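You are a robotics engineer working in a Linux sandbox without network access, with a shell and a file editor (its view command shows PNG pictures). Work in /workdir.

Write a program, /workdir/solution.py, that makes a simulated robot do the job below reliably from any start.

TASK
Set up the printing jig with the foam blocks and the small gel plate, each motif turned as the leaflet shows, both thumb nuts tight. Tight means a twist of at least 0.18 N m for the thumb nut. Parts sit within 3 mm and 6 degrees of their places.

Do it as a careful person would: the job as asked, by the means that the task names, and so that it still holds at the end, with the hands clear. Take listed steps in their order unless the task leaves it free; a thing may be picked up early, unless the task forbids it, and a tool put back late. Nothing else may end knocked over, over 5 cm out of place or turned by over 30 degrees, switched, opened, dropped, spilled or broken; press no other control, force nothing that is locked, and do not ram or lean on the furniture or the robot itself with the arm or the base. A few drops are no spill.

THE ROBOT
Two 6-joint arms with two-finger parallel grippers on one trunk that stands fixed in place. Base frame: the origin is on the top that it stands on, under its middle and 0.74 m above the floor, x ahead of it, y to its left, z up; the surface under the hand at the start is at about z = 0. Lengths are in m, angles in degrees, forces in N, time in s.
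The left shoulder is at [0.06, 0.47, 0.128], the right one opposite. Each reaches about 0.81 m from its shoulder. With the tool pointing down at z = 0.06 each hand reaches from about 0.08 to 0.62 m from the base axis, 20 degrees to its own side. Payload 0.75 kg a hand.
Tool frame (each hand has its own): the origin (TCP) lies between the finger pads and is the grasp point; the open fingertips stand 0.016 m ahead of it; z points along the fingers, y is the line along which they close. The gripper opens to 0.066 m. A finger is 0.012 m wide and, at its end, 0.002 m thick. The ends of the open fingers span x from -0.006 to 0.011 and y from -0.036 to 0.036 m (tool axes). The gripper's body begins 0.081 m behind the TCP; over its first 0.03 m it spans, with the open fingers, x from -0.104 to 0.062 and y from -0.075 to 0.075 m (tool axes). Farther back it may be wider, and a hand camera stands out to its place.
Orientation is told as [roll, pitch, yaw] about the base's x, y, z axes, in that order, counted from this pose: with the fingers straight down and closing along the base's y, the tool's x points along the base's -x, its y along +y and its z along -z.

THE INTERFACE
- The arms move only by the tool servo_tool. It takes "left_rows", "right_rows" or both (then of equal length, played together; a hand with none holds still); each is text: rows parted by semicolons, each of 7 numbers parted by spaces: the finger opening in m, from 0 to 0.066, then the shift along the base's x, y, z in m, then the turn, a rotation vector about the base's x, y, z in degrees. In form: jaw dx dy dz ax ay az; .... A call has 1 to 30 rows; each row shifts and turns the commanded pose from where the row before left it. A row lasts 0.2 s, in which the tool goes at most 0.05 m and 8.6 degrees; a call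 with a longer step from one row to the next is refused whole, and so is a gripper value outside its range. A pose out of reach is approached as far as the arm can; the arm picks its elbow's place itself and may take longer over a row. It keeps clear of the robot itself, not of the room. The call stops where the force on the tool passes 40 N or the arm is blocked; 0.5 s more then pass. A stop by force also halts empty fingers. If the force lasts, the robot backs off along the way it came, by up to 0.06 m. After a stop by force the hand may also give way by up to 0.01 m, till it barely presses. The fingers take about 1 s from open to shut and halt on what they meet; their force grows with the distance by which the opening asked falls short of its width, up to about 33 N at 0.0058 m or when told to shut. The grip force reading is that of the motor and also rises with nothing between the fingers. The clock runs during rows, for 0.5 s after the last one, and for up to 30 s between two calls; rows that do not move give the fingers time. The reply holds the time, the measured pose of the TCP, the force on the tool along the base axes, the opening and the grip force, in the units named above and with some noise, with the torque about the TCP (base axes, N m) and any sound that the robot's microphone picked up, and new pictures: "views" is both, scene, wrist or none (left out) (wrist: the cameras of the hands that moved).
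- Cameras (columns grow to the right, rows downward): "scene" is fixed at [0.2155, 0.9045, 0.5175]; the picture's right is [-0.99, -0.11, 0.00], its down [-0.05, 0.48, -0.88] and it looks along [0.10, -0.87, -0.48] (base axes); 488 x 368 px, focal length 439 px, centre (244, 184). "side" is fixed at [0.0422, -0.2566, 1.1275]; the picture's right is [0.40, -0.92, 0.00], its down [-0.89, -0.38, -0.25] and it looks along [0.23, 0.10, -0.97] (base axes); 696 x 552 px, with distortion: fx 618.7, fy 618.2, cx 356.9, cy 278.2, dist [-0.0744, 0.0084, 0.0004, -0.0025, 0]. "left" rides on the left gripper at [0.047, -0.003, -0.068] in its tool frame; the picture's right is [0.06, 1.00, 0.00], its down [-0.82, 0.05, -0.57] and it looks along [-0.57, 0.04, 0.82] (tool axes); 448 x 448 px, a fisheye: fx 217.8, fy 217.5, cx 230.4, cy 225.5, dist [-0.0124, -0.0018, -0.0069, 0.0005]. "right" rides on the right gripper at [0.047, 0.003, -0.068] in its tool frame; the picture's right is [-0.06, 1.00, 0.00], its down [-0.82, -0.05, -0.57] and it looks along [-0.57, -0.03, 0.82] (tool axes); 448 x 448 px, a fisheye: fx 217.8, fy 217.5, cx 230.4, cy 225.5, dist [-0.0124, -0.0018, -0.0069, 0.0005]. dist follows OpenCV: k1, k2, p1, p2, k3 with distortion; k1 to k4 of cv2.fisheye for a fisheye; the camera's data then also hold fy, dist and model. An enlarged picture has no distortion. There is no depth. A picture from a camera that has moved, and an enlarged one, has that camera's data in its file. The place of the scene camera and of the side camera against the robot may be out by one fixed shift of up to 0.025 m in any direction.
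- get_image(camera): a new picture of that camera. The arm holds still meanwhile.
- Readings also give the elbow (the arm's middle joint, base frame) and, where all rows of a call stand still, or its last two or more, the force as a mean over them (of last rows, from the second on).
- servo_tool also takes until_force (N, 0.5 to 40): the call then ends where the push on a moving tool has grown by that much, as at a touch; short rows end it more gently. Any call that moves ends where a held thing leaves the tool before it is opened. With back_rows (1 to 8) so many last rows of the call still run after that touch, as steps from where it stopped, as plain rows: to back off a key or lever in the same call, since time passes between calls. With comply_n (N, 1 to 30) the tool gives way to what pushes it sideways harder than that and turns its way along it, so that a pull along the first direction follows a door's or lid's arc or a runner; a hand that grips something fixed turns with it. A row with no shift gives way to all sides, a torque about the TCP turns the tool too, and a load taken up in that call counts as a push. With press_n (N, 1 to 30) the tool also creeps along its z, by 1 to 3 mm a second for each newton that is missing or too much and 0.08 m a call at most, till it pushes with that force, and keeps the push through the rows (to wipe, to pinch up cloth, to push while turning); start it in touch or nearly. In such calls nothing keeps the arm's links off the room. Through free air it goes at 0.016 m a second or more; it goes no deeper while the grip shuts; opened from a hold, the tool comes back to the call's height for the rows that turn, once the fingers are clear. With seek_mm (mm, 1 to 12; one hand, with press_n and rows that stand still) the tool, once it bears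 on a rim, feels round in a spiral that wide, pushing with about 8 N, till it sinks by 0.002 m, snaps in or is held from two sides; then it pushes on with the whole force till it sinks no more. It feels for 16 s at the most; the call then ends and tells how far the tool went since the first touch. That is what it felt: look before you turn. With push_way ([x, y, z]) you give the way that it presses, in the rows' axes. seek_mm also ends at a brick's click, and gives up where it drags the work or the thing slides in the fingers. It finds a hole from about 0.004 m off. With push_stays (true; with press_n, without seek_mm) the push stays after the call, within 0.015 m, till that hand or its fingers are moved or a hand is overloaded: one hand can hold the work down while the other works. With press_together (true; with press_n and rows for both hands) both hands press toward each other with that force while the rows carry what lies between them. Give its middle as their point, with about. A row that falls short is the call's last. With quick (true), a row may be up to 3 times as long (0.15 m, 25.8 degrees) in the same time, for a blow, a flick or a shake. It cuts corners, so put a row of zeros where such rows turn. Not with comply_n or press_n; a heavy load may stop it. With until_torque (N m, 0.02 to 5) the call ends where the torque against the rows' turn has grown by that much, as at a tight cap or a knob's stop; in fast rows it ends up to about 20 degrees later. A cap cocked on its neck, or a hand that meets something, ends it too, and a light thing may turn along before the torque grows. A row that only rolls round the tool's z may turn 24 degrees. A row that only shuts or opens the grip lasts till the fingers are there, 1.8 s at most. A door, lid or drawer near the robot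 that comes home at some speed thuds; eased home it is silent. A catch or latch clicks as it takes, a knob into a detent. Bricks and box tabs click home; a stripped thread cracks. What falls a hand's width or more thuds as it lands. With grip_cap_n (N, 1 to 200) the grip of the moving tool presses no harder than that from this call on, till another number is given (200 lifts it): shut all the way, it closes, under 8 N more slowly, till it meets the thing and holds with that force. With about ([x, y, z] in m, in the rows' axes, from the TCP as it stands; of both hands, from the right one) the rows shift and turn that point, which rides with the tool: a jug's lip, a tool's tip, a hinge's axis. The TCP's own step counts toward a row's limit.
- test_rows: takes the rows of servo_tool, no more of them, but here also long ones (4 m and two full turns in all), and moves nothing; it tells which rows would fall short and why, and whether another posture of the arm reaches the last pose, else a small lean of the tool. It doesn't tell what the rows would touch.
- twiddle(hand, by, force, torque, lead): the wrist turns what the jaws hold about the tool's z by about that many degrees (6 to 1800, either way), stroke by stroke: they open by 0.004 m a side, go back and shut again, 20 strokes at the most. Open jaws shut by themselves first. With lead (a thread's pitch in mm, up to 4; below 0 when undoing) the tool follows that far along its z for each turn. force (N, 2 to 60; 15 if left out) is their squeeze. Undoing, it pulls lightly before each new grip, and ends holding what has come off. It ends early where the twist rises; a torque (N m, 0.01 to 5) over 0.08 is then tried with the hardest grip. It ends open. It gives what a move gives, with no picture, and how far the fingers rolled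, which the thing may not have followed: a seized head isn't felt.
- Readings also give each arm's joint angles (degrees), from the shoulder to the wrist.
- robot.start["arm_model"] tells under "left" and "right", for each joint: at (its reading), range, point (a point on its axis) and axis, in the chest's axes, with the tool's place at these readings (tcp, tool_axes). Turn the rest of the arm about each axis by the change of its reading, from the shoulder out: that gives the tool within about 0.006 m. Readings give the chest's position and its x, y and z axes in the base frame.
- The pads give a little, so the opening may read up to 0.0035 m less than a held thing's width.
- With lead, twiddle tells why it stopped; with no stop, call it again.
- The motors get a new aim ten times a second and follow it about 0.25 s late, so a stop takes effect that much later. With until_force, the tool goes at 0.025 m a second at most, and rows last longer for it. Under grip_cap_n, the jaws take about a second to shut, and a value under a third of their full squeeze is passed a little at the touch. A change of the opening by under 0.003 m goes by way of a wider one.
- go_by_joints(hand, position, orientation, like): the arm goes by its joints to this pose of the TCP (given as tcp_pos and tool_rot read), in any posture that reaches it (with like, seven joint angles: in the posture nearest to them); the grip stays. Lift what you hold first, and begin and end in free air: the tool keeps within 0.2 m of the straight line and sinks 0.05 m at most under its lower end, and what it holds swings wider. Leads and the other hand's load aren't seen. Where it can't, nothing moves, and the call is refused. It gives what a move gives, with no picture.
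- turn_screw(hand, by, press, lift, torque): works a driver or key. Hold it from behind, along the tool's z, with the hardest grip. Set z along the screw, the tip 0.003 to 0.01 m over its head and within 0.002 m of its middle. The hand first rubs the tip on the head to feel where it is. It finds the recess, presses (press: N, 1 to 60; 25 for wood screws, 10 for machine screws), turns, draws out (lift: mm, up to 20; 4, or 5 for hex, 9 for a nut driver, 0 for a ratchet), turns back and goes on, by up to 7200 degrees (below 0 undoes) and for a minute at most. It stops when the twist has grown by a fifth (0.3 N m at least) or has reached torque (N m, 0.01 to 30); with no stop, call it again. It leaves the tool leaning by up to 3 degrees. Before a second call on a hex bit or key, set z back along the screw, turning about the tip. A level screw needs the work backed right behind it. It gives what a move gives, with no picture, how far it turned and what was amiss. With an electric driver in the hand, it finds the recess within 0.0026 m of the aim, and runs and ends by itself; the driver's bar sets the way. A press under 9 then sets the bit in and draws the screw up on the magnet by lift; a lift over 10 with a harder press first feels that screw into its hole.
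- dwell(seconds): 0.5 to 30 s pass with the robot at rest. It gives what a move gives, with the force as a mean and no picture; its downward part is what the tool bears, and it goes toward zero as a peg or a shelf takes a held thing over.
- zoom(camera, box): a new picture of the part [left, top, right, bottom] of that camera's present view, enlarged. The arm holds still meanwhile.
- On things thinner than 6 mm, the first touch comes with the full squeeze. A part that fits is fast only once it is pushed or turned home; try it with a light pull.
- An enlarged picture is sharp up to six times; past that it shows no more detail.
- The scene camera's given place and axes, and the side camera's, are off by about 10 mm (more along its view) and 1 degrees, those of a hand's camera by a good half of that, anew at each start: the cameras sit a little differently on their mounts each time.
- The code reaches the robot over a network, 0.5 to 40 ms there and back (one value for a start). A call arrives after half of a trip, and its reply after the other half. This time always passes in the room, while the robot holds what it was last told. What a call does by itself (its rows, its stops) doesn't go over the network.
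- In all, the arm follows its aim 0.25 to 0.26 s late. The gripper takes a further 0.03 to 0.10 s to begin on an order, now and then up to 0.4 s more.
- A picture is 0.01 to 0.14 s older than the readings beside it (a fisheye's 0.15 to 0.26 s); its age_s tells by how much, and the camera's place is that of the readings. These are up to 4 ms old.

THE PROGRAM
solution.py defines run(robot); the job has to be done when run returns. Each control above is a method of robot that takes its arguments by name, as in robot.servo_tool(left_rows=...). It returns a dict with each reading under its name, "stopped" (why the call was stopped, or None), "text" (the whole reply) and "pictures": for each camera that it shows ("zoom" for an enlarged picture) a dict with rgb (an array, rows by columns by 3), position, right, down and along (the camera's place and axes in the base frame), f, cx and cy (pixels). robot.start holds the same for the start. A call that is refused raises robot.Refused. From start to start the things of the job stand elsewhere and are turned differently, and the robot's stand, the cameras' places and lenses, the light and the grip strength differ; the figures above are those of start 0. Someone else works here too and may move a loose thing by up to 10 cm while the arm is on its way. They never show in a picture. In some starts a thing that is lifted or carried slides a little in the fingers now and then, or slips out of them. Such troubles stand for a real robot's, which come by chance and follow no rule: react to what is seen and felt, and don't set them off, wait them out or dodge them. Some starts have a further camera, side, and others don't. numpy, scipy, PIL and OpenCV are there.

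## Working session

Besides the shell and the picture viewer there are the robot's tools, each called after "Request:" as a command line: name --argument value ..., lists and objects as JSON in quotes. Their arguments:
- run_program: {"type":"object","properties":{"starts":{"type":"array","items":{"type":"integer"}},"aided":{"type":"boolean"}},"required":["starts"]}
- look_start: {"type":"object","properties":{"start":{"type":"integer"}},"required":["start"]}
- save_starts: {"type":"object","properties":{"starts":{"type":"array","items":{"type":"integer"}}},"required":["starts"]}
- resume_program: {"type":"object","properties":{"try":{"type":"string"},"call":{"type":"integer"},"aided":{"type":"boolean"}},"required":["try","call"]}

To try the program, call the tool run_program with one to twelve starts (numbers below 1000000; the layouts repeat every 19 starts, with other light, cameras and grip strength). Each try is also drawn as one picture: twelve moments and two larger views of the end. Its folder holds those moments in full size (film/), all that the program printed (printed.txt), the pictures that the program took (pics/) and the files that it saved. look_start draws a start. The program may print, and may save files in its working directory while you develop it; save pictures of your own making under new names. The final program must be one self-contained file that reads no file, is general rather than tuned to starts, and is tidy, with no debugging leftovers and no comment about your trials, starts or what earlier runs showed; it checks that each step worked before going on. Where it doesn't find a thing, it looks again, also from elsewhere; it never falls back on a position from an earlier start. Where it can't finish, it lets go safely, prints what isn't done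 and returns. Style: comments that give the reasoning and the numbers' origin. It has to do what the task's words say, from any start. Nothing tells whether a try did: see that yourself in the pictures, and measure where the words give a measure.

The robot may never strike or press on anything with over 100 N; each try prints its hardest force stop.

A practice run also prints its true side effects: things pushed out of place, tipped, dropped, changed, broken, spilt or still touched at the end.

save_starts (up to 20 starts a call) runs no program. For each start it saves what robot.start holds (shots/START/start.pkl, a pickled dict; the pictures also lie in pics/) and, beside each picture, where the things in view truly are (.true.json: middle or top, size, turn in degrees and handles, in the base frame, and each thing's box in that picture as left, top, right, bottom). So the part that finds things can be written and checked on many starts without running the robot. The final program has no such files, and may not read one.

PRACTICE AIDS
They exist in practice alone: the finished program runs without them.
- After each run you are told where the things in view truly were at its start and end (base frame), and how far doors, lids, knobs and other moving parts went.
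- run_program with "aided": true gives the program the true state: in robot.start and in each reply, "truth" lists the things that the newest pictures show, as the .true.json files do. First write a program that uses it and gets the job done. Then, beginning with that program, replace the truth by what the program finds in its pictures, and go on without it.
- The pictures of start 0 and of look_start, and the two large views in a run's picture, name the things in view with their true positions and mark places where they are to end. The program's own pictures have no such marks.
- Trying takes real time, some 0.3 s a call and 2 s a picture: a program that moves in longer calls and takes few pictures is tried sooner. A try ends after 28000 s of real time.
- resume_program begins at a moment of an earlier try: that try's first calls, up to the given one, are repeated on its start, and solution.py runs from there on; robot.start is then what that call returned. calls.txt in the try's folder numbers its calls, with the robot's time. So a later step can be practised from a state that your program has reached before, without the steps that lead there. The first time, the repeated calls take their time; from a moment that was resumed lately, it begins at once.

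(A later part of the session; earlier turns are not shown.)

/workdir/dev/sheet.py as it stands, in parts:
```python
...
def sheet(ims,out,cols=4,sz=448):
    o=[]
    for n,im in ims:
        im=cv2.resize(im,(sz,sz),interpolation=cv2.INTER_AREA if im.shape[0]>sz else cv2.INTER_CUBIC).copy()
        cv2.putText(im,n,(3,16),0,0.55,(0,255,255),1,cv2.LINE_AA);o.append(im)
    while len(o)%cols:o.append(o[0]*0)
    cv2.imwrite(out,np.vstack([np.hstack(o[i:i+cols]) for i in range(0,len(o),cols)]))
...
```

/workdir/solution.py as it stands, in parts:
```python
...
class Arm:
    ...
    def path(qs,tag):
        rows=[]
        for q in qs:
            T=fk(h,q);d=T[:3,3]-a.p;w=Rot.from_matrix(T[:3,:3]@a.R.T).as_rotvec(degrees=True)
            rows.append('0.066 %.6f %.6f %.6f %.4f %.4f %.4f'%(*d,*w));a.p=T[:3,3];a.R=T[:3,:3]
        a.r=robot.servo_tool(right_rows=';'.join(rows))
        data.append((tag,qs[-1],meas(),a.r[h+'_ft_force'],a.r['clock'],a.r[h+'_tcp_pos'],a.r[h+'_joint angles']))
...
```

```bash
cd /workdir; ls; ls dev runs; wc -l dev/*.py
```

```text
dev
pics
runs
shots
solution.py
start0
dev:
base0.py
cal1.pkl
cal1.py
cal2.py
cal3.py
cal4.py
jigfit.pkl
kin0.py
leaf.png
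m_scene0.jpg
m_scene10.jpg
m_side0.jpg
m_side10.jpg
meas_jig.py
mont.py
s.png
sheet.py
vis0.py

runs:
002_start0
003_start5
004_start5
005_start16
005_start5
005_start6
006_start0
006_start6
007_start5
007_start6
   26 dev/base0.py
   16 dev/cal1.py
   15 dev/cal2.py
   31 dev/cal3.py
   12 dev/cal4.py
   15 dev/kin0.py
   26 dev/meas_jig.py
   18 dev/mont.py
   12 dev/sheet.py
   90 dev/vis0.py
  261 total
```

```bash
cd /workdir; cat dev/vis0.py; cat dev/kin0.py; cat dev/base0.py
```

```text
import numpy as np, cv2, pickle
from scipy.spatial.transform import Rotation as Rot
from scipy.optimize import least_squares
from scipy.ndimage import map_coordinates
def T_of(R=None,p=(0,0,0)):
    T=np.eye(4);T[:3,:3]=np.eye(3) if R is None else R;T[:3,3]=p;return T
def Rz(d): return Rot.from_euler('z',d,degrees=True).as_matrix()
def ap(T,P): return np.asarray(P)@T[:3,:3].T+T[:3,3]
inv=np.linalg.inv
def expT(x): return T_of(Rot.from_rotvec(x[:3]).as_matrix(),x[3:6])
class View:
    def __init__(s,p,off=0.0):
        s.rgb=p['rgb'];s.f=p['f'];s.fy=p.get('fy',p['f']);s.cx=p['cx']+off;s.cy=p['cy']+off
        s.model=p.get('model');s.k=p.get('dist')
        R=np.array([p['right'],p['down'],p['along']]).T
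        U,_,V=np.linalg.svd(R);s.T=T_of(U@V,p['position'])
        s.im=cv2.GaussianBlur(np.sqrt(s.rgb.astype(np.float32)/255),(0,0),0.6)
    def proj(s,P):
        x,y,z=P[...,0],P[...,1],P[...,2]
        if s.model=='fisheye':
            r=np.hypot(x,y)+1e-12;t=np.arctan2(r,z);k=s.k;t2=t*t
            m=t*(1+t2*(k[0]+t2*(k[1]+t2*(k[2]+t2*k[3]))))/r
            return np.stack([s.f*m*x+s.cx,s.fy*m*y+s.cy],-1)
        x=x/z;y=y/z
        if s.model=='radial':
            k=s.k;r2=x*x+y*y;g=1+k[0]*r2+k[1]*r2*r2
            x,y=x*g+2*k[2]*x*y+k[3]*(r2+2*x*x),y*g+k[2]*(r2+2*y*y)+2*k[3]*x*y
        return np.stack([s.f*x+s.cx,s.fy*y+s.cy],-1)
    def ray(s,uv):
        uv=np.asarray(uv,float);x=(uv[...,0]-s.cx)/s.f;y=(uv[...,1]-s.cy)/s.fy
        if s.model=='fisheye':
            d=np.hypot(x,y)+1e-12;t=d.copy();k=s.k
            for i in range(8):
                t2=t*t;t=d/(1+t2*(k[0]+t2*(k[1]+t2*(k[2]+t2*k[3]))))
            return np.stack([np.sin(t)*x/d,np.sin(t)*y/d,np.cos(t)],-1)
        v=np.stack([x,y,np.ones_like(x)],-1);return v/np.linalg.norm(v,axis=-1,keepdims=True)
    def samp(s,uv,im=None):
        im=s.im if im is None else im
        return cv2.remap(im,uv[...,0].astype(np.float32),uv[...,1].astype(np.float32),cv2.INTER_CUBIC)
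    def rect(s,Tco,x0,x1,y0,y1,res,z=0):
        X,Y=np.meshgrid(np.arange(x0,x1,res),np.arange(y1,y0,-res))
        return s.samp(s.proj(ap(Tco,np.stack([X,Y,X*0+z],-1))),s.rgb)
def search(v,Tco,P,D,rng):
    uv=v.proj(ap(Tco,P));t=v.proj(ap(Tco,P+D*1e-4))-uv;t/=np.linalg.norm(t,axis=1,keepdims=True)
    n=np.stack([-t[:,1],t[:,0]],1);o=np.arange(-rng-1,rng+1.01,0.25)
    pr=sum(v.samp(uv[:,None]+o[None,:,None]*n[:,None]+k*t[:,None]) for k in(-1.5,0,1.5))/3
    g=np.linalg.norm(pr[:,4:]-pr[:,:-4],axis=2);oo=o[2:-2]
    i=np.argmax(g[:,1:-1],1)+1;a=np.arange(len(P))
    g0,g1,g2=g[a,i-1],g[a,i],g[a,i+1]
    d=oo[i]+0.25*np.clip(0.5*(g0-g2)/(g0-2*g1+g2-1e-9),-1,1)
    H,W=v.rgb.shape[:2]
    dark=(pr.mean(2).min(1)<0.0)
    ok=(g1>0.012)&(g1>=g0)&(g1>=g2)&(uv[:,0]>4)&(uv[:,0]<W-5)&(uv[:,1]>4)&(uv[:,1]<H-5)&~dark
    return uv+d[:,None]*n,n,ok,g1
def draw(v,Tco,P,sc=2,col=(0,255,0),im=None):
    if im is None: im=cv2.resize(v.rgb[:,:,::-1],None,fx=sc,fy=sc,interpolation=cv2.INTER_CUBIC)
    for u in v.proj(ap(Tco,P)):
        if np.all(np.abs(u)<3000): cv2.circle(im,tuple(np.round(((u+0.5)*sc-0.5)*8).astype(int)),6,col,-1,cv2.LINE_AA,3)
    return im
def rect(x0,x1,y0,y1,z,n=30):
    c=np.array([[x0,y0,z],[x1,y0,z],[x1,y1,z],[x0,y1,z]]);s=np.linspace(0.04,0.96,n)[:,None]
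    return np.vstack([c[i]+(c[(i+1)%4]-c[i])*s for i in range(4)]),np.vstack([np.tile((c[(i+1)%4]-c[i])/np.linalg.norm(c[(i+1)%4]-c[i]),(n,1)) for i in range(4)])
def cands(v,T,P,D,rng,thr=0.015):
    uv=v.proj(ap(T,P));t=v.proj(ap(T,P+D*1e-4))-uv;t/=np.linalg.norm(t,axis=1,keepdims=True)
    n=np.stack([-t[:,1],t[:,0]],1);o=np.arange(-rng-1,rng+1.01,0.5)
    pr=sum(v.samp(uv[:,None]+o[None,:,None]*n[:,None]+k*t[:,None]) for k in(-1.5,0,1.5))/3
    g=np.linalg.norm(pr[:,2:]-pr[:,:-2],axis=2);oo=o[2:-2]
    g0,g1,g2=g[:,:-2],g[:,1:-1],g[:,2:]
    pk=(g1>g0)&(g1>=g2)&(g1>thr)
    d=oo+0.5*np.clip(0.5*(g0-g2)/(g0-2*g1+g2-1e-9),-1,1)
    H,W=v.rgb.shape[:2]
    ok=(uv[:,0]>4)&(uv[:,0]<W-5)&(uv[:,1]>4)&(uv[:,1]<H-5)
    if v.model=='fisheye': ok&=np.hypot(uv[:,0]-v.cx,uv[:,1]-v.cy)<225
    return uv,n,d,pk*np.minimum(g1/0.06,1)*ok[:,None]
def emfit(v,T,P,D,sigs=(8,5,3,2,1.2,.7,.5)):
    for s in sigs:
        uv0,n,d,w=cands(v,T,P,D,3*s+1)
        for it in range(4):
            uv=v.proj(ap(T,P));cur=((uv-uv0)*n).sum(1)
            J=np.stack([((v.proj(ap(T@expT(e*1e-5),P))-uv)*n).sum(1)/1e-5 for e in np.eye(6)],1)
            r=d-cur[:,None];k=w*np.exp(-.5*(r/s)**2);K=k.sum(1);W=K/(K+0.15);rr=(k*r).sum(1)/(K+1e-9)
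            A=J.T@(J*W[:,None])+np.diag([1/.03**2]*3+[1/.01**2]*3)*s*s
            T=T@expT(np.linalg.solve(A,J.T@(W*rr)))
    return T,W.sum()
def multi(v,T,P,D,n=25,sd=0.008):
    rs=np.random.RandomState(0);best=[]
    for i in range(n):
        x=np.r_[rs.randn(3)*0.02,rs.randn(2)*sd,rs.randn()*0.003]*(i>0)
        best.append(emfit(v,T@expT(x),P,D,(5,3,2,1.2,.7)))
    return max(best,key=lambda b:b[1])
SH={'left':np.array([0.06,0.47,0.128]),'right':np.array([0.06,-0.47,0.128])}
SG={'left':np.array([-1,1,1,-1,1,-1]),'right':np.ones(6)}
LO=np.radians([-175,-104,2,-175,-105,-175]);HI=np.radians([175,70,178,175,126,175])
def rz(a):c,s=np.cos(a),np.sin(a);return np.array([[c,-s,0],[s,c,0],[0,0,1]])
def ry(a):c,s=np.cos(a),np.sin(a);return np.array([[c,0,s],[0,1,0],[-s,0,c]])
def fk(h,q):
    R=rz(q[0])@ry(q[1]);p=SH[h]+R@[0.0596,0,0.3];R=R@ry(q[2]);p=p+R@[0,0,0.3];R=R@rz(q[3])@ry(q[4])@rz(q[5])
    T=np.eye(4);T[:3,:3]=R;T[:3,3]=p+0.2*R[:,2];return T
def ik(h,T):
    w=T[:3,3]-0.2*T[:3,2]-SH[h];q0=np.arctan2(w[1],w[0]);r=np.hypot(w[0],w[1]);d=np.linalg.norm(w)
    a=np.hypot(0.0596,0.3);o=np.arctan2(0.0596,0.3);c=(d*d-a*a-0.09)/(0.6*a)
    if abs(c)>1:return None
    e=np.arccos(c);q1=np.arctan2(r,w[2])-np.arctan2(0.3*np.sin(e),a+0.3*c)-o;q2=e+o
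    M=(rz(q0)@ry(q1+q2)).T@T[:3,:3]
    return np.array([q0,q1,q2,np.arctan2(M[1,2],M[0,2]),np.arccos(np.clip(M[2,2],-1,1)),np.arctan2(M[2,1],-M[2,0])])
import numpy as np, cv2, time, pickle
from scipy.spatial.transform import Rotation as Rot
R0=np.diag([-1.,1,-1])
def rot_of(rpy): return Rot.from_euler('xyz',rpy,degrees=True).as_matrix()@R0
class Arm:
    def __init__(s,robot,h):
        s.robot=robot;s.h=h;r=robot.start
        s.p=np.array(r[h+'_tcp_pos']);s.R=rot_of(r[h+'_tool_rot']);s.jaw=0.066;s.r=r
    def go(s,p,rpy=None,R=None,jaw=None,hold=0,step=0.04,**k):
        if R is None: R=s.R if rpy is None else rot_of(rpy)
        if jaw is not None: s.jaw=jaw
        d=np.array(p)-s.p; w=Rot.from_matrix(R@s.R.T).as_rotvec(degrees=True)
        n=int(max(1,np.ceil(np.linalg.norm(d)/step),np.ceil(np.linalg.norm(w)/8)))
        rows=['%.4f %.6f %.6f %.6f %.4f %.4f %.4f'%(s.jaw,*(d/n),*(w/n))]*n+['%.4f 0 0 0 0 0 0'%s.jaw]*hold
        r=s.robot.servo_tool(**{s.h+'_rows':';'.join(rows)},**k)
        s.p=np.array(p,float);s.R=R;s.r=r
        if 0: print(s.h,'t=%.1f'%r['clock'],'cmd',np.round(s.p,4),'err',np.round(1000*(r[s.h+'_tcp_pos']-s.p),1),'rerr',np.round(Rot.from_matrix(rot_of(r[s.h+'_tool_rot'])@R.T).as_rotvec(degrees=True),1),'F',r[s.h+'_ft_force'],'w',r[s.h+'_grip_width'],r[s.h+'_gripper_force'],r['stopped'])
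        return r
LOG=[]
def snap(a,name,box=None,cam=None):
    cam=cam or a.h
    r=a.robot.get_image(camera=cam) if box is None else a.robot.zoom(camera=cam,box=box)
    p=r['pictures'][cam if box is None else 'zoom']
    LOG.append(dict(name=name,pic=p,read={k:v for k,v in a.r.items() if k!='pictures'},truth=r.get('truth'),cam=cam))
    return p
def dump(): pickle.dump(LOG,open('log.pkl','wb'))
```

View /workdir/start0/pics/000_side.png

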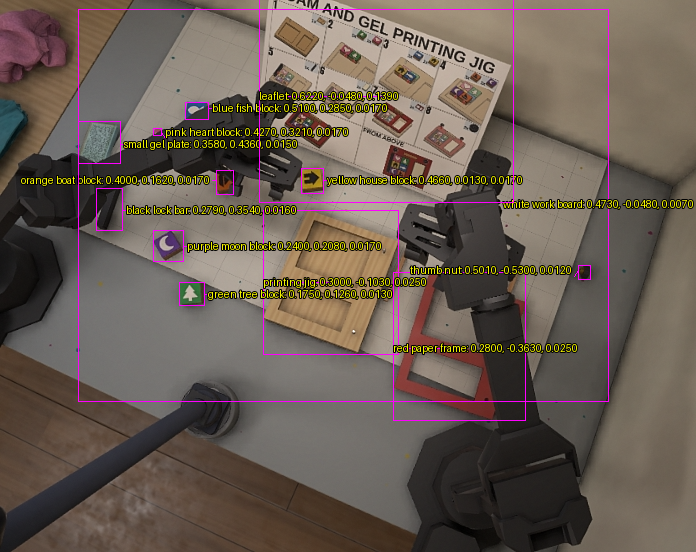

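View /workdir/start0/pics/000_scene.png

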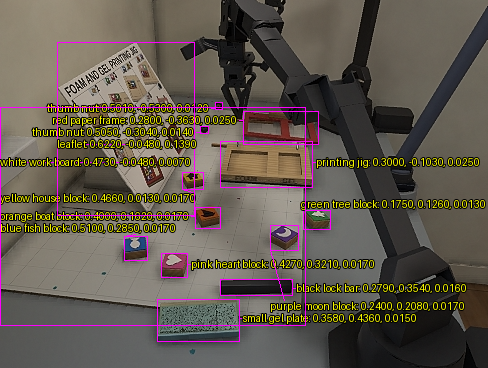

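```bash
cd /workdir; cat dev/sheet.py; cat dev/cal3.py; cat dev/meas_jig.py; python3 -c "
import pickle
L=pickle.load(open('runs/006_start0/log.pkl','rb'))
print([ (e['name']) for e in L])
print(L[5]['truth'])
"| cut -c1-2500; cat shots/0/pics/*scene*.true.json | head -c 1500
```

```text
import sys,pickle,cv2,numpy as np
def sheet(ims,out,cols=4,sz=448):
    o=[]
    for n,im in ims:
        im=cv2.resize(im,(sz,sz),interpolation=cv2.INTER_AREA if im.shape[0]>sz else cv2.INTER_CUBIC).copy()
        cv2.putText(im,n,(3,16),0,0.55,(0,255,255),1,cv2.LINE_AA);o.append(im)
    while len(o)%cols:o.append(o[0]*0)
    cv2.imwrite(out,np.vstack([np.hstack(o[i:i+cols]) for i in range(0,len(o),cols)]))
if __name__=='__main__':
    L=pickle.load(open(sys.argv[1],'rb'))
    a,b=int(sys.argv[2]),int(sys.argv[3])
    sheet([(e['name'],e['pic']['rgb'][:,:,::-1]) for e in L[a:b]],'/workdir/dev/s.png')
import sys; sys.path.insert(0,'/workdir/dev')
from vis0 import *
np.set_printoptions(suppress=True,precision=2,linewidth=190)
exec(open('dev/kin0.py').read())
out=pickle.load(open('dev/cal1.pkl','rb'))
def logT(T): return np.r_[Rot.from_matrix(T[:3,:3]).as_rotvec(),T[:3,3]]
def pot(h,q):
    R=rz(q[0])@ry(q[1]);e=R@[0.0596,0,0.3];R=R@ry(q[2]);w=e+R@[0,0,0.3];T=fk(h,q)
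    g=w+T[:3,:3]@[-0.01,0,0.08]
    return 9.81*(0.8*e[2]/2+0.75*(e[2]+w[2])/2+0.9*g[2])
def tau(h,q): return np.array([-(pot(h,q+e*1e-5)-pot(h,q))/1e-5 for e in np.eye(6)])
for s,o in out.items():
  for h in ('left','right'):
    a=[e for e in o if e['h']==h and e['sc']>240]
    Q=np.array([np.radians(np.array(e['read'][h+'_joint angles'])[[0,1,3,4,5,6]])*SG[h] for e in a])
    TA=np.array([tau(h,q) for q in Q])
    X=expT(np.mean([logT(inv(fk(h,q))@e['Tread']) for q,e in zip(Q,a)],0))
    def res(x,mode):
        r=[]
        for q,t,e in zip(Q,TA,a):
            dq=x[6:12]*np.pi/180
            if mode>=1: dq=dq+x[12:18]*t*np.pi/180
            if mode>=2: dq=dq+x[18:24]*np.tanh(t/0.03)*np.pi/180
            Tp=fk(h,q+dq)@X@expT(np.r_[np.radians(x[:3]),x[3:6]/1000])
            Tp=expT(np.r_[np.radians(x[24:27]),x[27:30]/1000])@Tp
            r.append(np.r_[Rot.from_matrix(e['Ttrue'][:3,:3]@Tp[:3,:3].T).as_rotvec(degrees=True)*3,(e['Ttrue'][:3,3]-Tp[:3,3])*1000])
        return np.array(r)
    pr=np.r_[[1]*3,[8]*3,[3]*6,[3]*6,[1]*6,[.01]*3,[.5]*3]
    for mode in (0,1,2):
        r=least_squares(lambda x:np.r_[res(x,mode).ravel(),0.5*x/pr],np.zeros(30),loss='soft_l1',f_scale=0.7)
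        R=res(r.x,mode);print(s,h,mode,'mad',np.median(np.abs(R),0)*1.48/[3,3,3,1,1,1],'cam',r.x[:6],'dq',r.x[6:12],'c',r.x[12:18] if mode else '',r.x[18:24] if mode>1 else '')
import sys; sys.path.insert(0,'/workdir/dev')
from vis0 import *
from sheet import sheet
L=[e for e in pickle.load(open('runs/003_start5/log.pkl','rb')) if e['name'].startswith('jig')]
def model(g):
    a=[rect(-.11,.11,-g[8],g[8],0),rect(g[0],g[1],g[2],g[3],0),rect(g[4],g[5],g[6],g[7],0)]
    return np.vstack([x[0] for x in a]),np.vstack([x[1] for x in a])
Tj=T_of(Rz(-90),[0.364,-0.048,0.024])
for off in (0,-0.5):
  g=np.array([-95,1.3,-72,49.3,30,87,-72,49.3,91])/1000
  V=[View(e['pic'],off) for e in L];Ts=[]
  for e,v in zip(L,V):
    if 'z' in e['name']: T,sc=emfit(v,Ts[-1],*model(g),(3,2,1,.7))
    else: T,sc=multi(v,inv(v.T)@Tj,*model(g))
    Ts.append(T)
  for rep in range(3):
    obs=[search(v,T,*model(g),1.5) for v,T in zip(V,Ts)]
    def f(x):
        P=model(x[:9]/1000)[0]
        return np.concatenate([((v.proj(ap(T@expT(x[9+6*i:15+6*i]/1000),P))-o[0])*o[1]).sum(1)[o[2]] for i,(v,T,o) in enumerate(zip(V,Ts,obs))])
    r=least_squares(f,np.r_[g*1000,np.zeros(6*len(V))],loss='cauchy',f_scale=0.25,max_nfev=15)
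    g=r.x[:9]/1000;Ts=[T@expT(r.x[9+6*i:15+6*i]/1000) for i,T in enumerate(Ts)]
  print(off,np.round(g*1000,2),np.median(np.abs(r.fun)),len(r.fun))
  for e,v,T in zip(L,V,Ts):
    Tc=Tj@inv(T);print(e['name'],np.round(1000*(Tc[:3,3]-v.T[:3,3]),1),np.round(Rot.from_matrix(Tc[:3,:3]@v.T[:3,:3].T).as_rotvec(degrees=True),2))
pickle.dump((L,Ts,g),open('dev/jigfit.pkl','wb'))
['gel', 'heart', 'bar', 'nutE0_f', 'nutE0', 'nutE1_f', 'nutE1', 'nutE2_f', 'nutE2', 'nut0_f', 'nut0', 'nut1_f', 'nut1', 'stud0_f', 'stud0', 'stud1_f', 'stud1', 'jig0_f', 'jig0', 'jig1_f', 'jig1', 'jig2_f', 'jig2', 'frame0_f', 'frame0', 'frame1_f', 'frame1', 'frame2_f', 'frame2', 'frame3_f', 'frame3', 'frame4_f', 'frame4', 'frame5_f', 'frame5', 'heartT_f', 'heartT', 'treeT_f', 'treeT', 'fishT_f', 'fishT', 'moonT_f', 'moonT', 'boatT_f', 'boatT', 'gelT_f', 'gelT', 'barT_f', 'barT', 'gelS_f', 'gelS', 'heartS_f', 'heartS', 'barS_f', 'barS', 'jaw0.066', 'jawz0.066', 'jaw0.05', 'jawz0.05', 'jaw0.035', 'jawz0.035', 'jaw0.02', 'jawz0.02', 'jaw0.005', 'jawz0.005']
None
{"time_s": 0.0, "things": [{"name": "printing jig", "centre": [0.3, -0.103, 0.025], "size": [0.22, 0.182, 0.038], "yaw": -177.0, "tilt": 0, "foot_top_z": [0.006, 0.044], "box": [220, 141, 312, 187]}, {"name": "pink heart block", "centre": [0.427, 0.321, 0.017], "size": [0.04, 0.04, 0.022], "yaw": -86.0, "tilt": 0, "foot_top_z": [0.006, 0.028], "box": [161, 253, 187, 277]}, {"name": "green tree block", "centre": [0.175, 0.126, 0.013], "size": [0.04, 0.04, 0.022], "yaw": -61.0, "tilt": 7, "foot_top_z": [0.0, 0.027], "box": [303, 210, 330, 229]}, {"name": "yellow house block", "centre": [0.466, 0.013, 0.017], "size": [0.04, 0.04, 0.022], "yaw": -150.0, "tilt": 0, "foot_top_z": [0.006, 0.028], "box": [182, 172, 203, 189]}, {"name": "blue fish block", "centre":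 [0.51, 0.285, 0.017], "size": [0.04, 0.04, 0.022], "yaw": 111.0, "tilt": 0, "foot_top_z": [0.006, 0.028], "box": [124, 236, 147, 260]}, {"name": "purple moon block", "centre": [0.24, 0.208, 0.017], "size": [0.04, 0.04, 0.022], "yaw": -34.0, "tilt": 0, "foot_top_z": [0.006, 0.028], "box": [270, 225, 298, 250]}, {"name": "orange boat block", "centre": [0.4, 0.162, 0.017], "size": [0.04, 0.04, 0.022], "yaw": -149.0, "tilt": 0, "foot_top_z": [0.006, 0.028], "box": [195, 207, 220, 228]}, {"name": "black lock bar", "centre": [0.279, 0.354, 0.016], "size": [0.016, 0.118, 0.02], "yaw": 100.0, "tilt": 0, "foot_top_z": [0.006, 0.027], "box": [220, 279, 292, 295]}, {"name": "small gel plate", "centre": [0.358, 0.436, 0.015], "size": [
```

```bash
cd /workdir; python3 dev/sheet.py runs/006_start0/log.pkl 3 19; cp dev/s.png dev/s1.png;  python3 dev/sheet.py runs/006_start0/log.pkl 19 35; cp dev/s.png dev/s2.png
```

```text
(no output)
```

View /workdir/dev/s1.png

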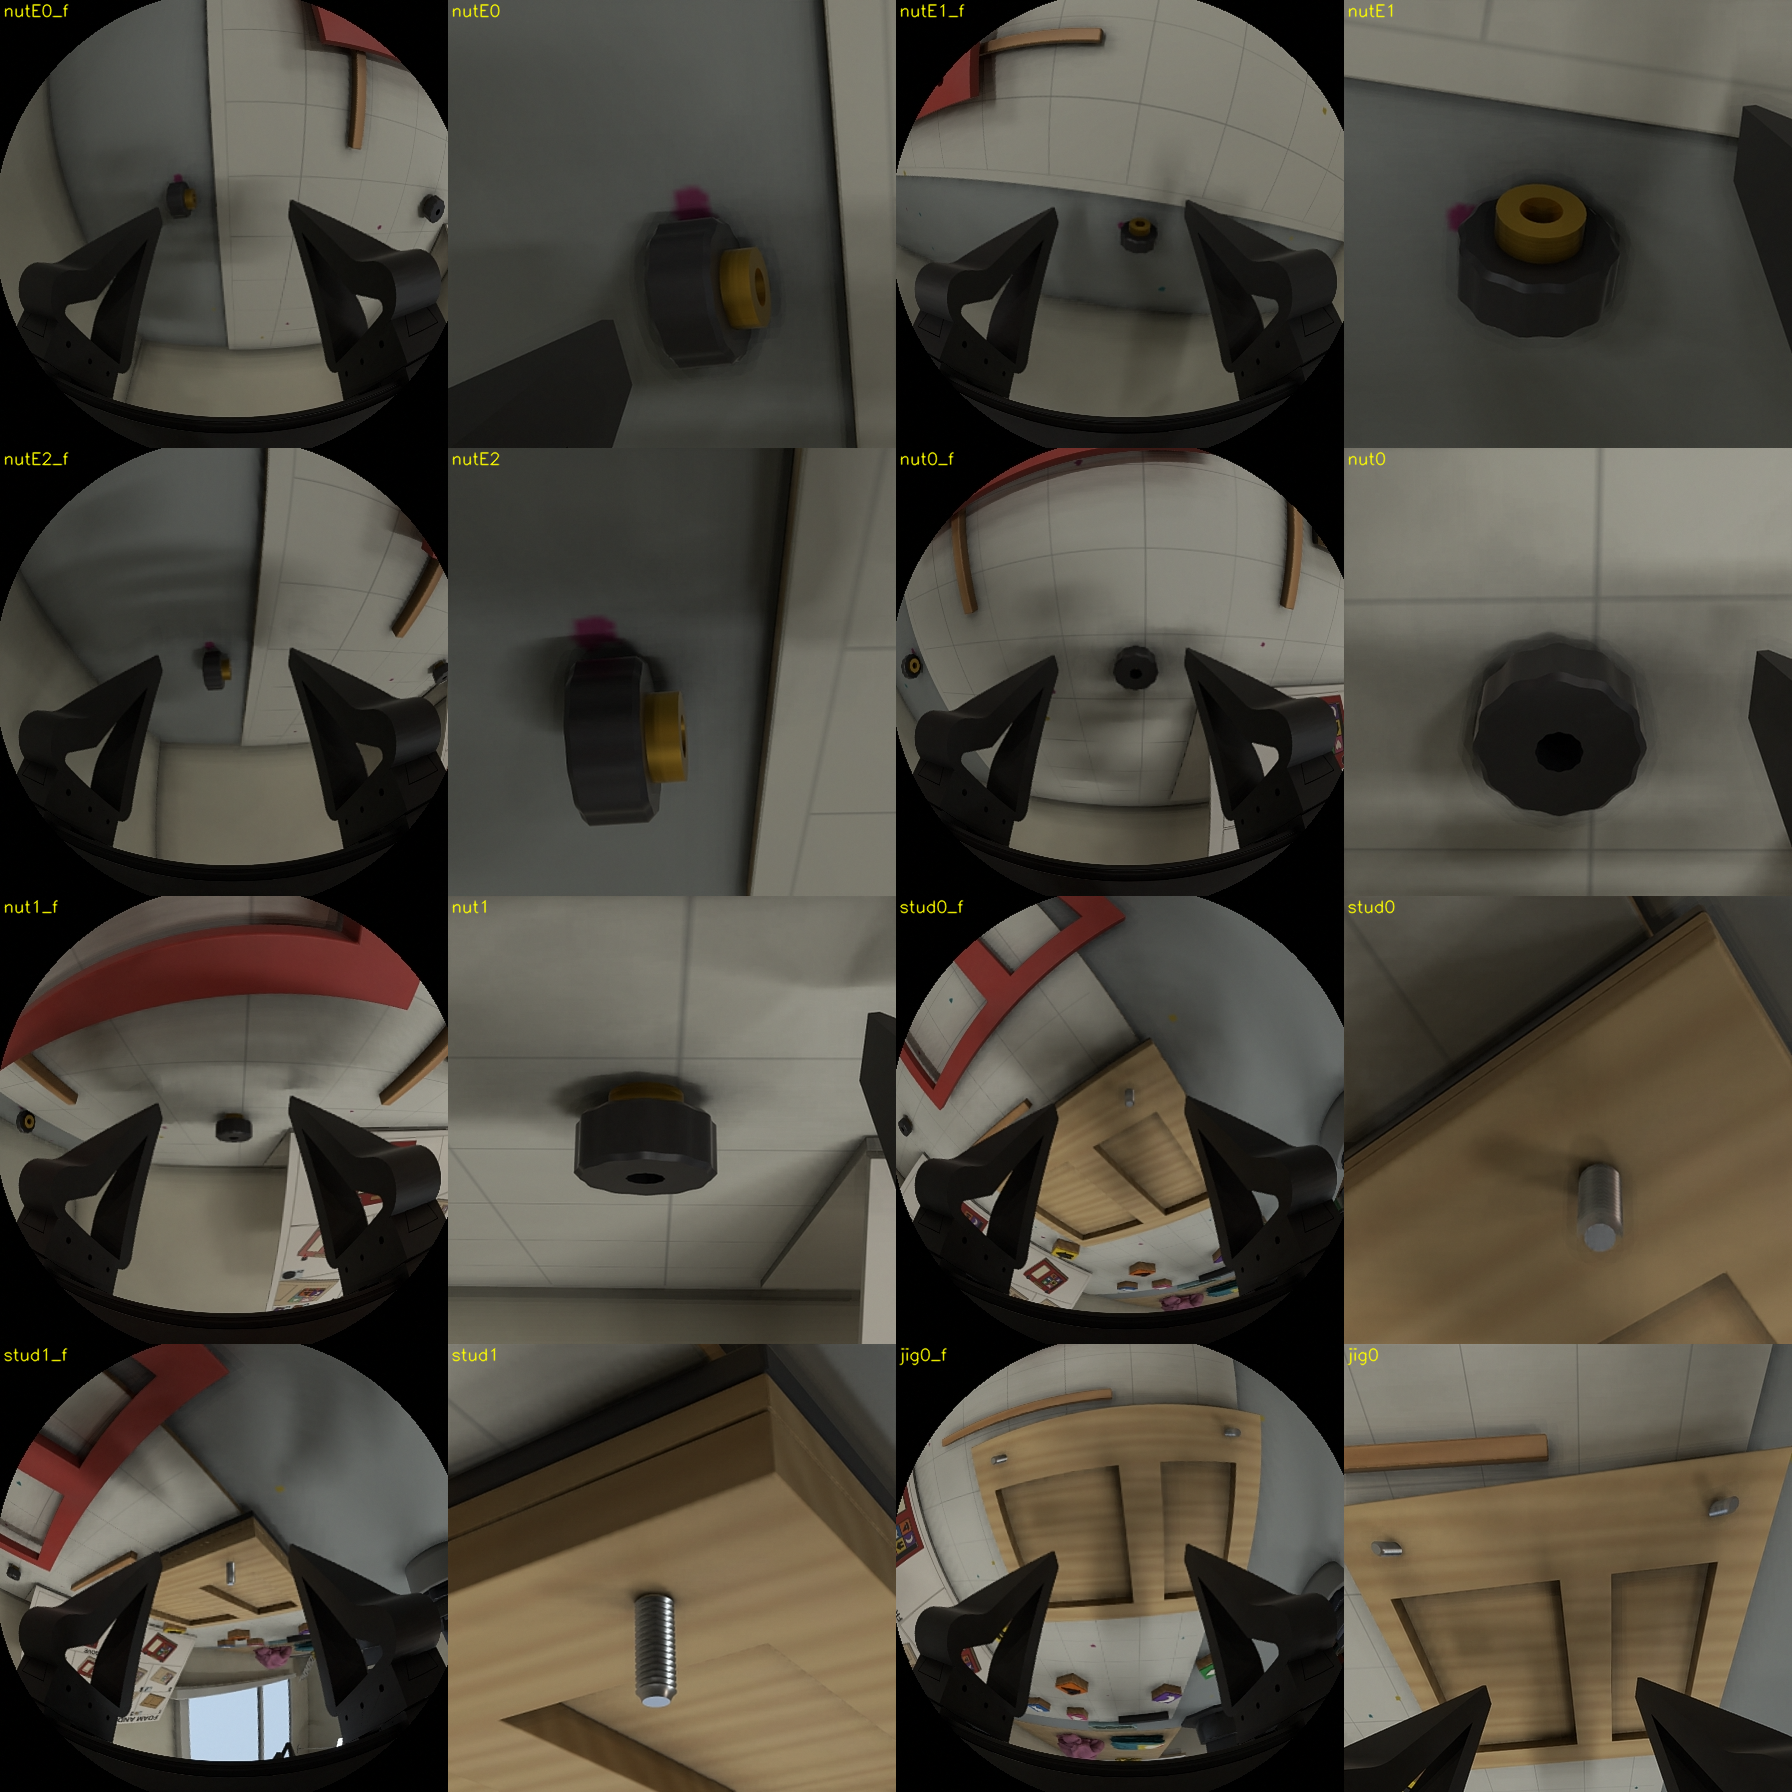

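View /workdir/dev/s2.png

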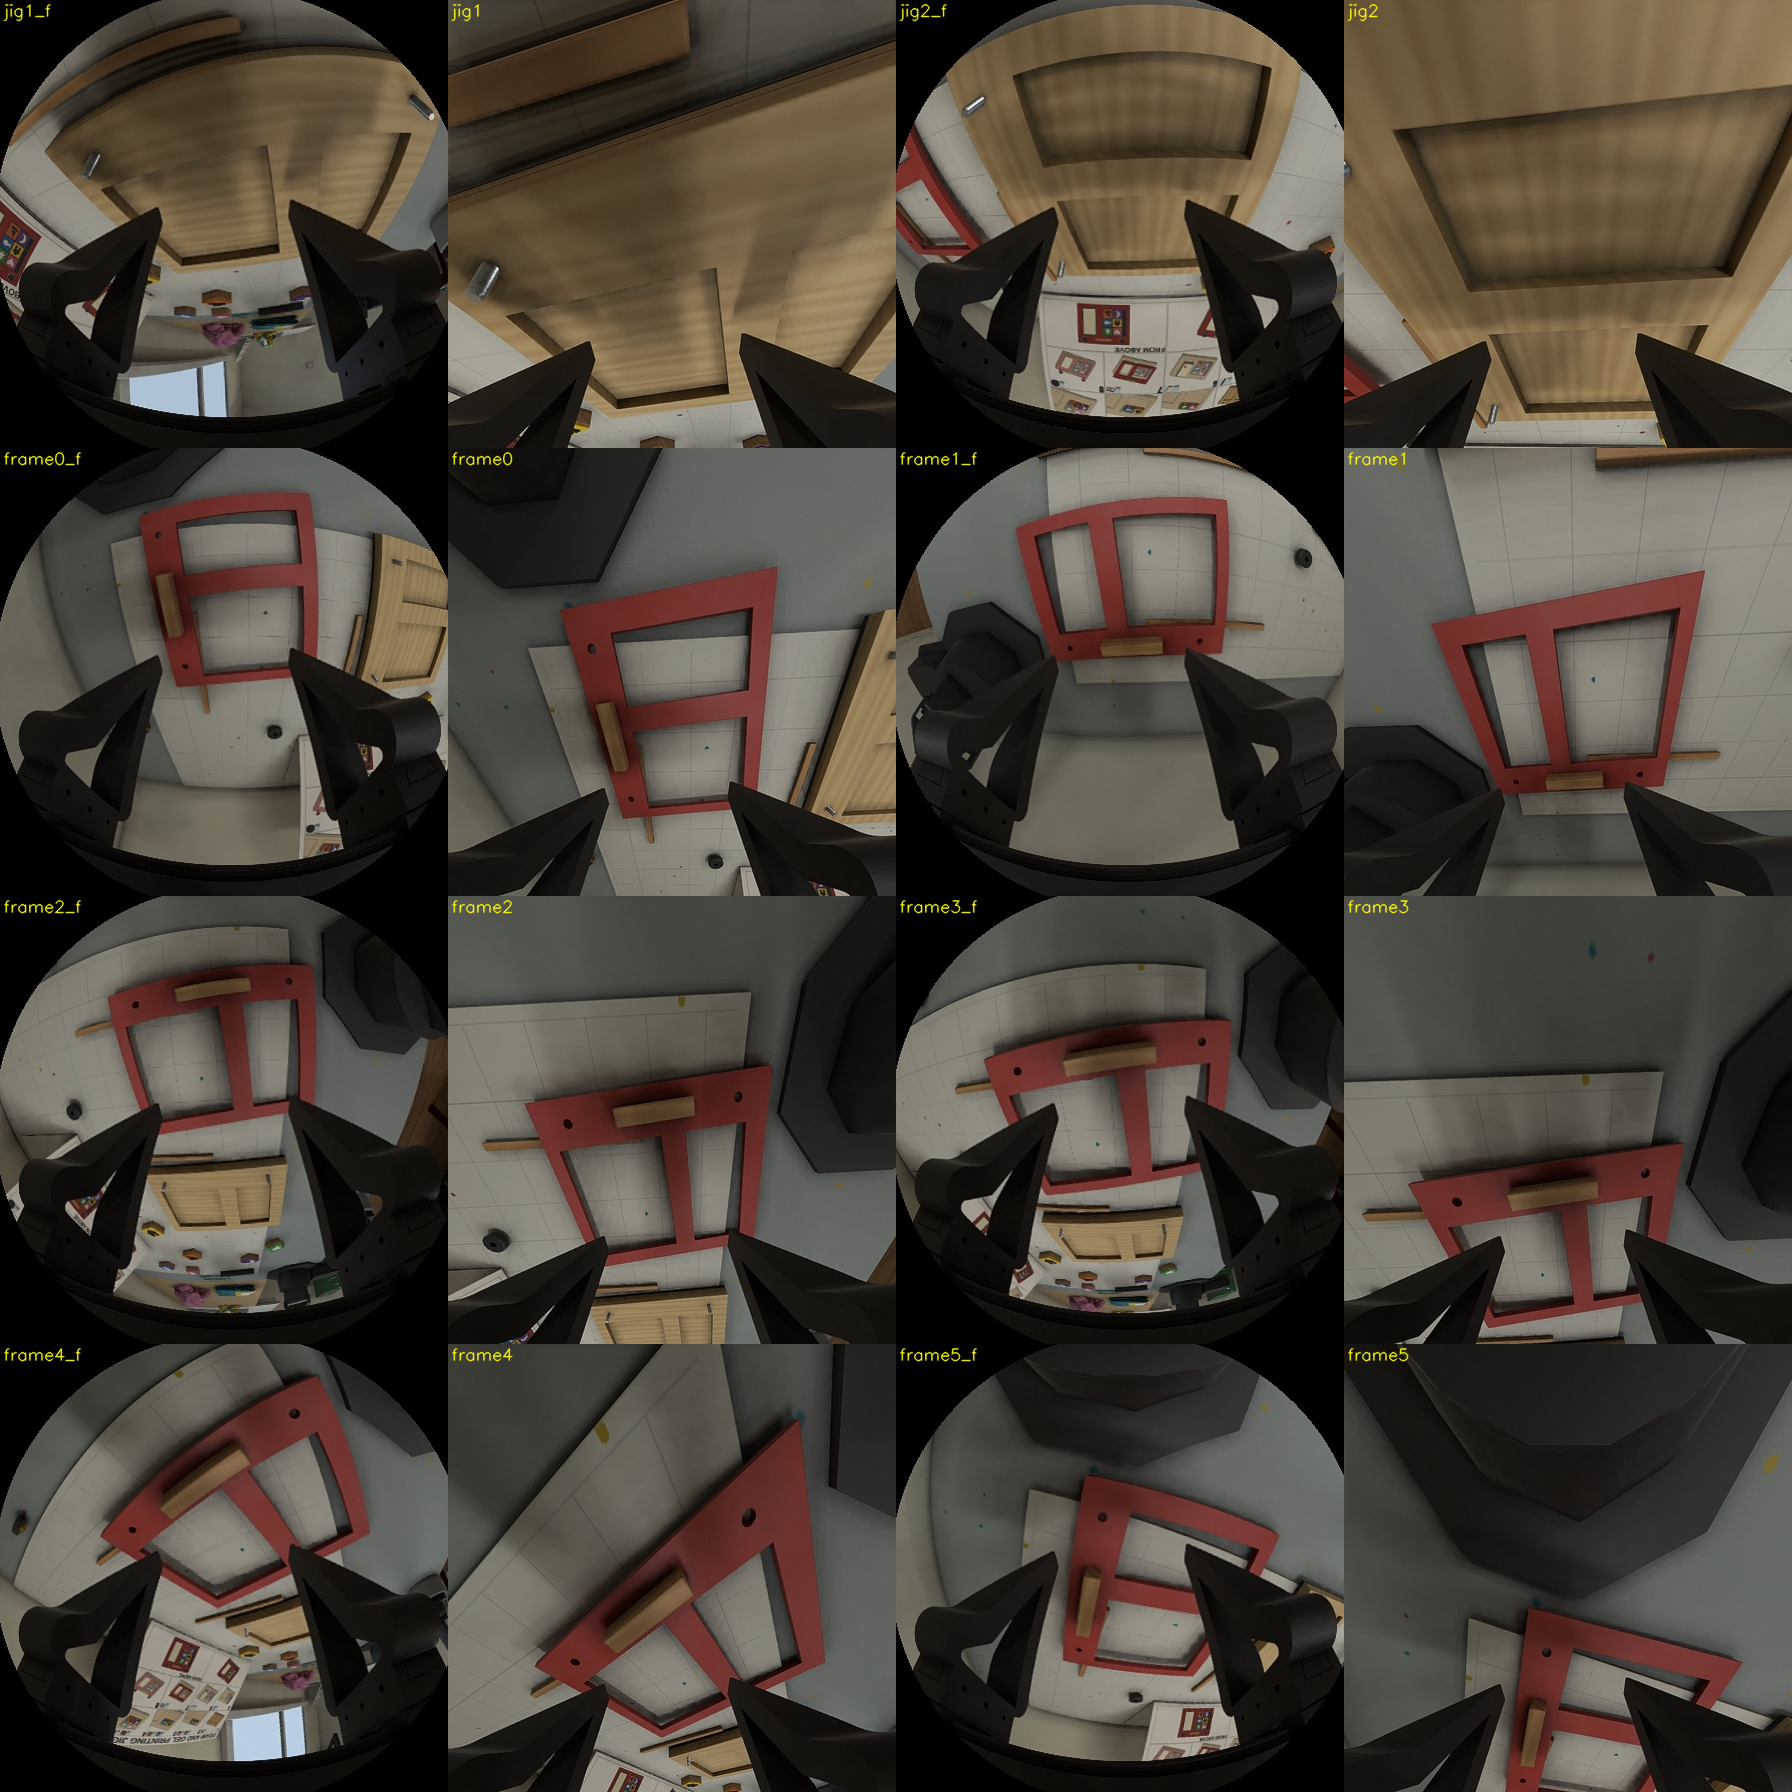

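```bash
cd /workdir; python3 -c "
import sys;sys.path.insert(0,'dev')
from sheet import *
L=pickle.load(open('runs/006_start0/log.pkl','rb'))
sheet([(e['name'],e['pic']['rgb'][:,:,::-1]) for e in L[35:] if not e['name'].endswith('_f') and e['name'] not in ('jaw0.05','jaw0.02','jawz0.05','jawz0.02')],'dev/s.png')"
```

```text
(no output)
```

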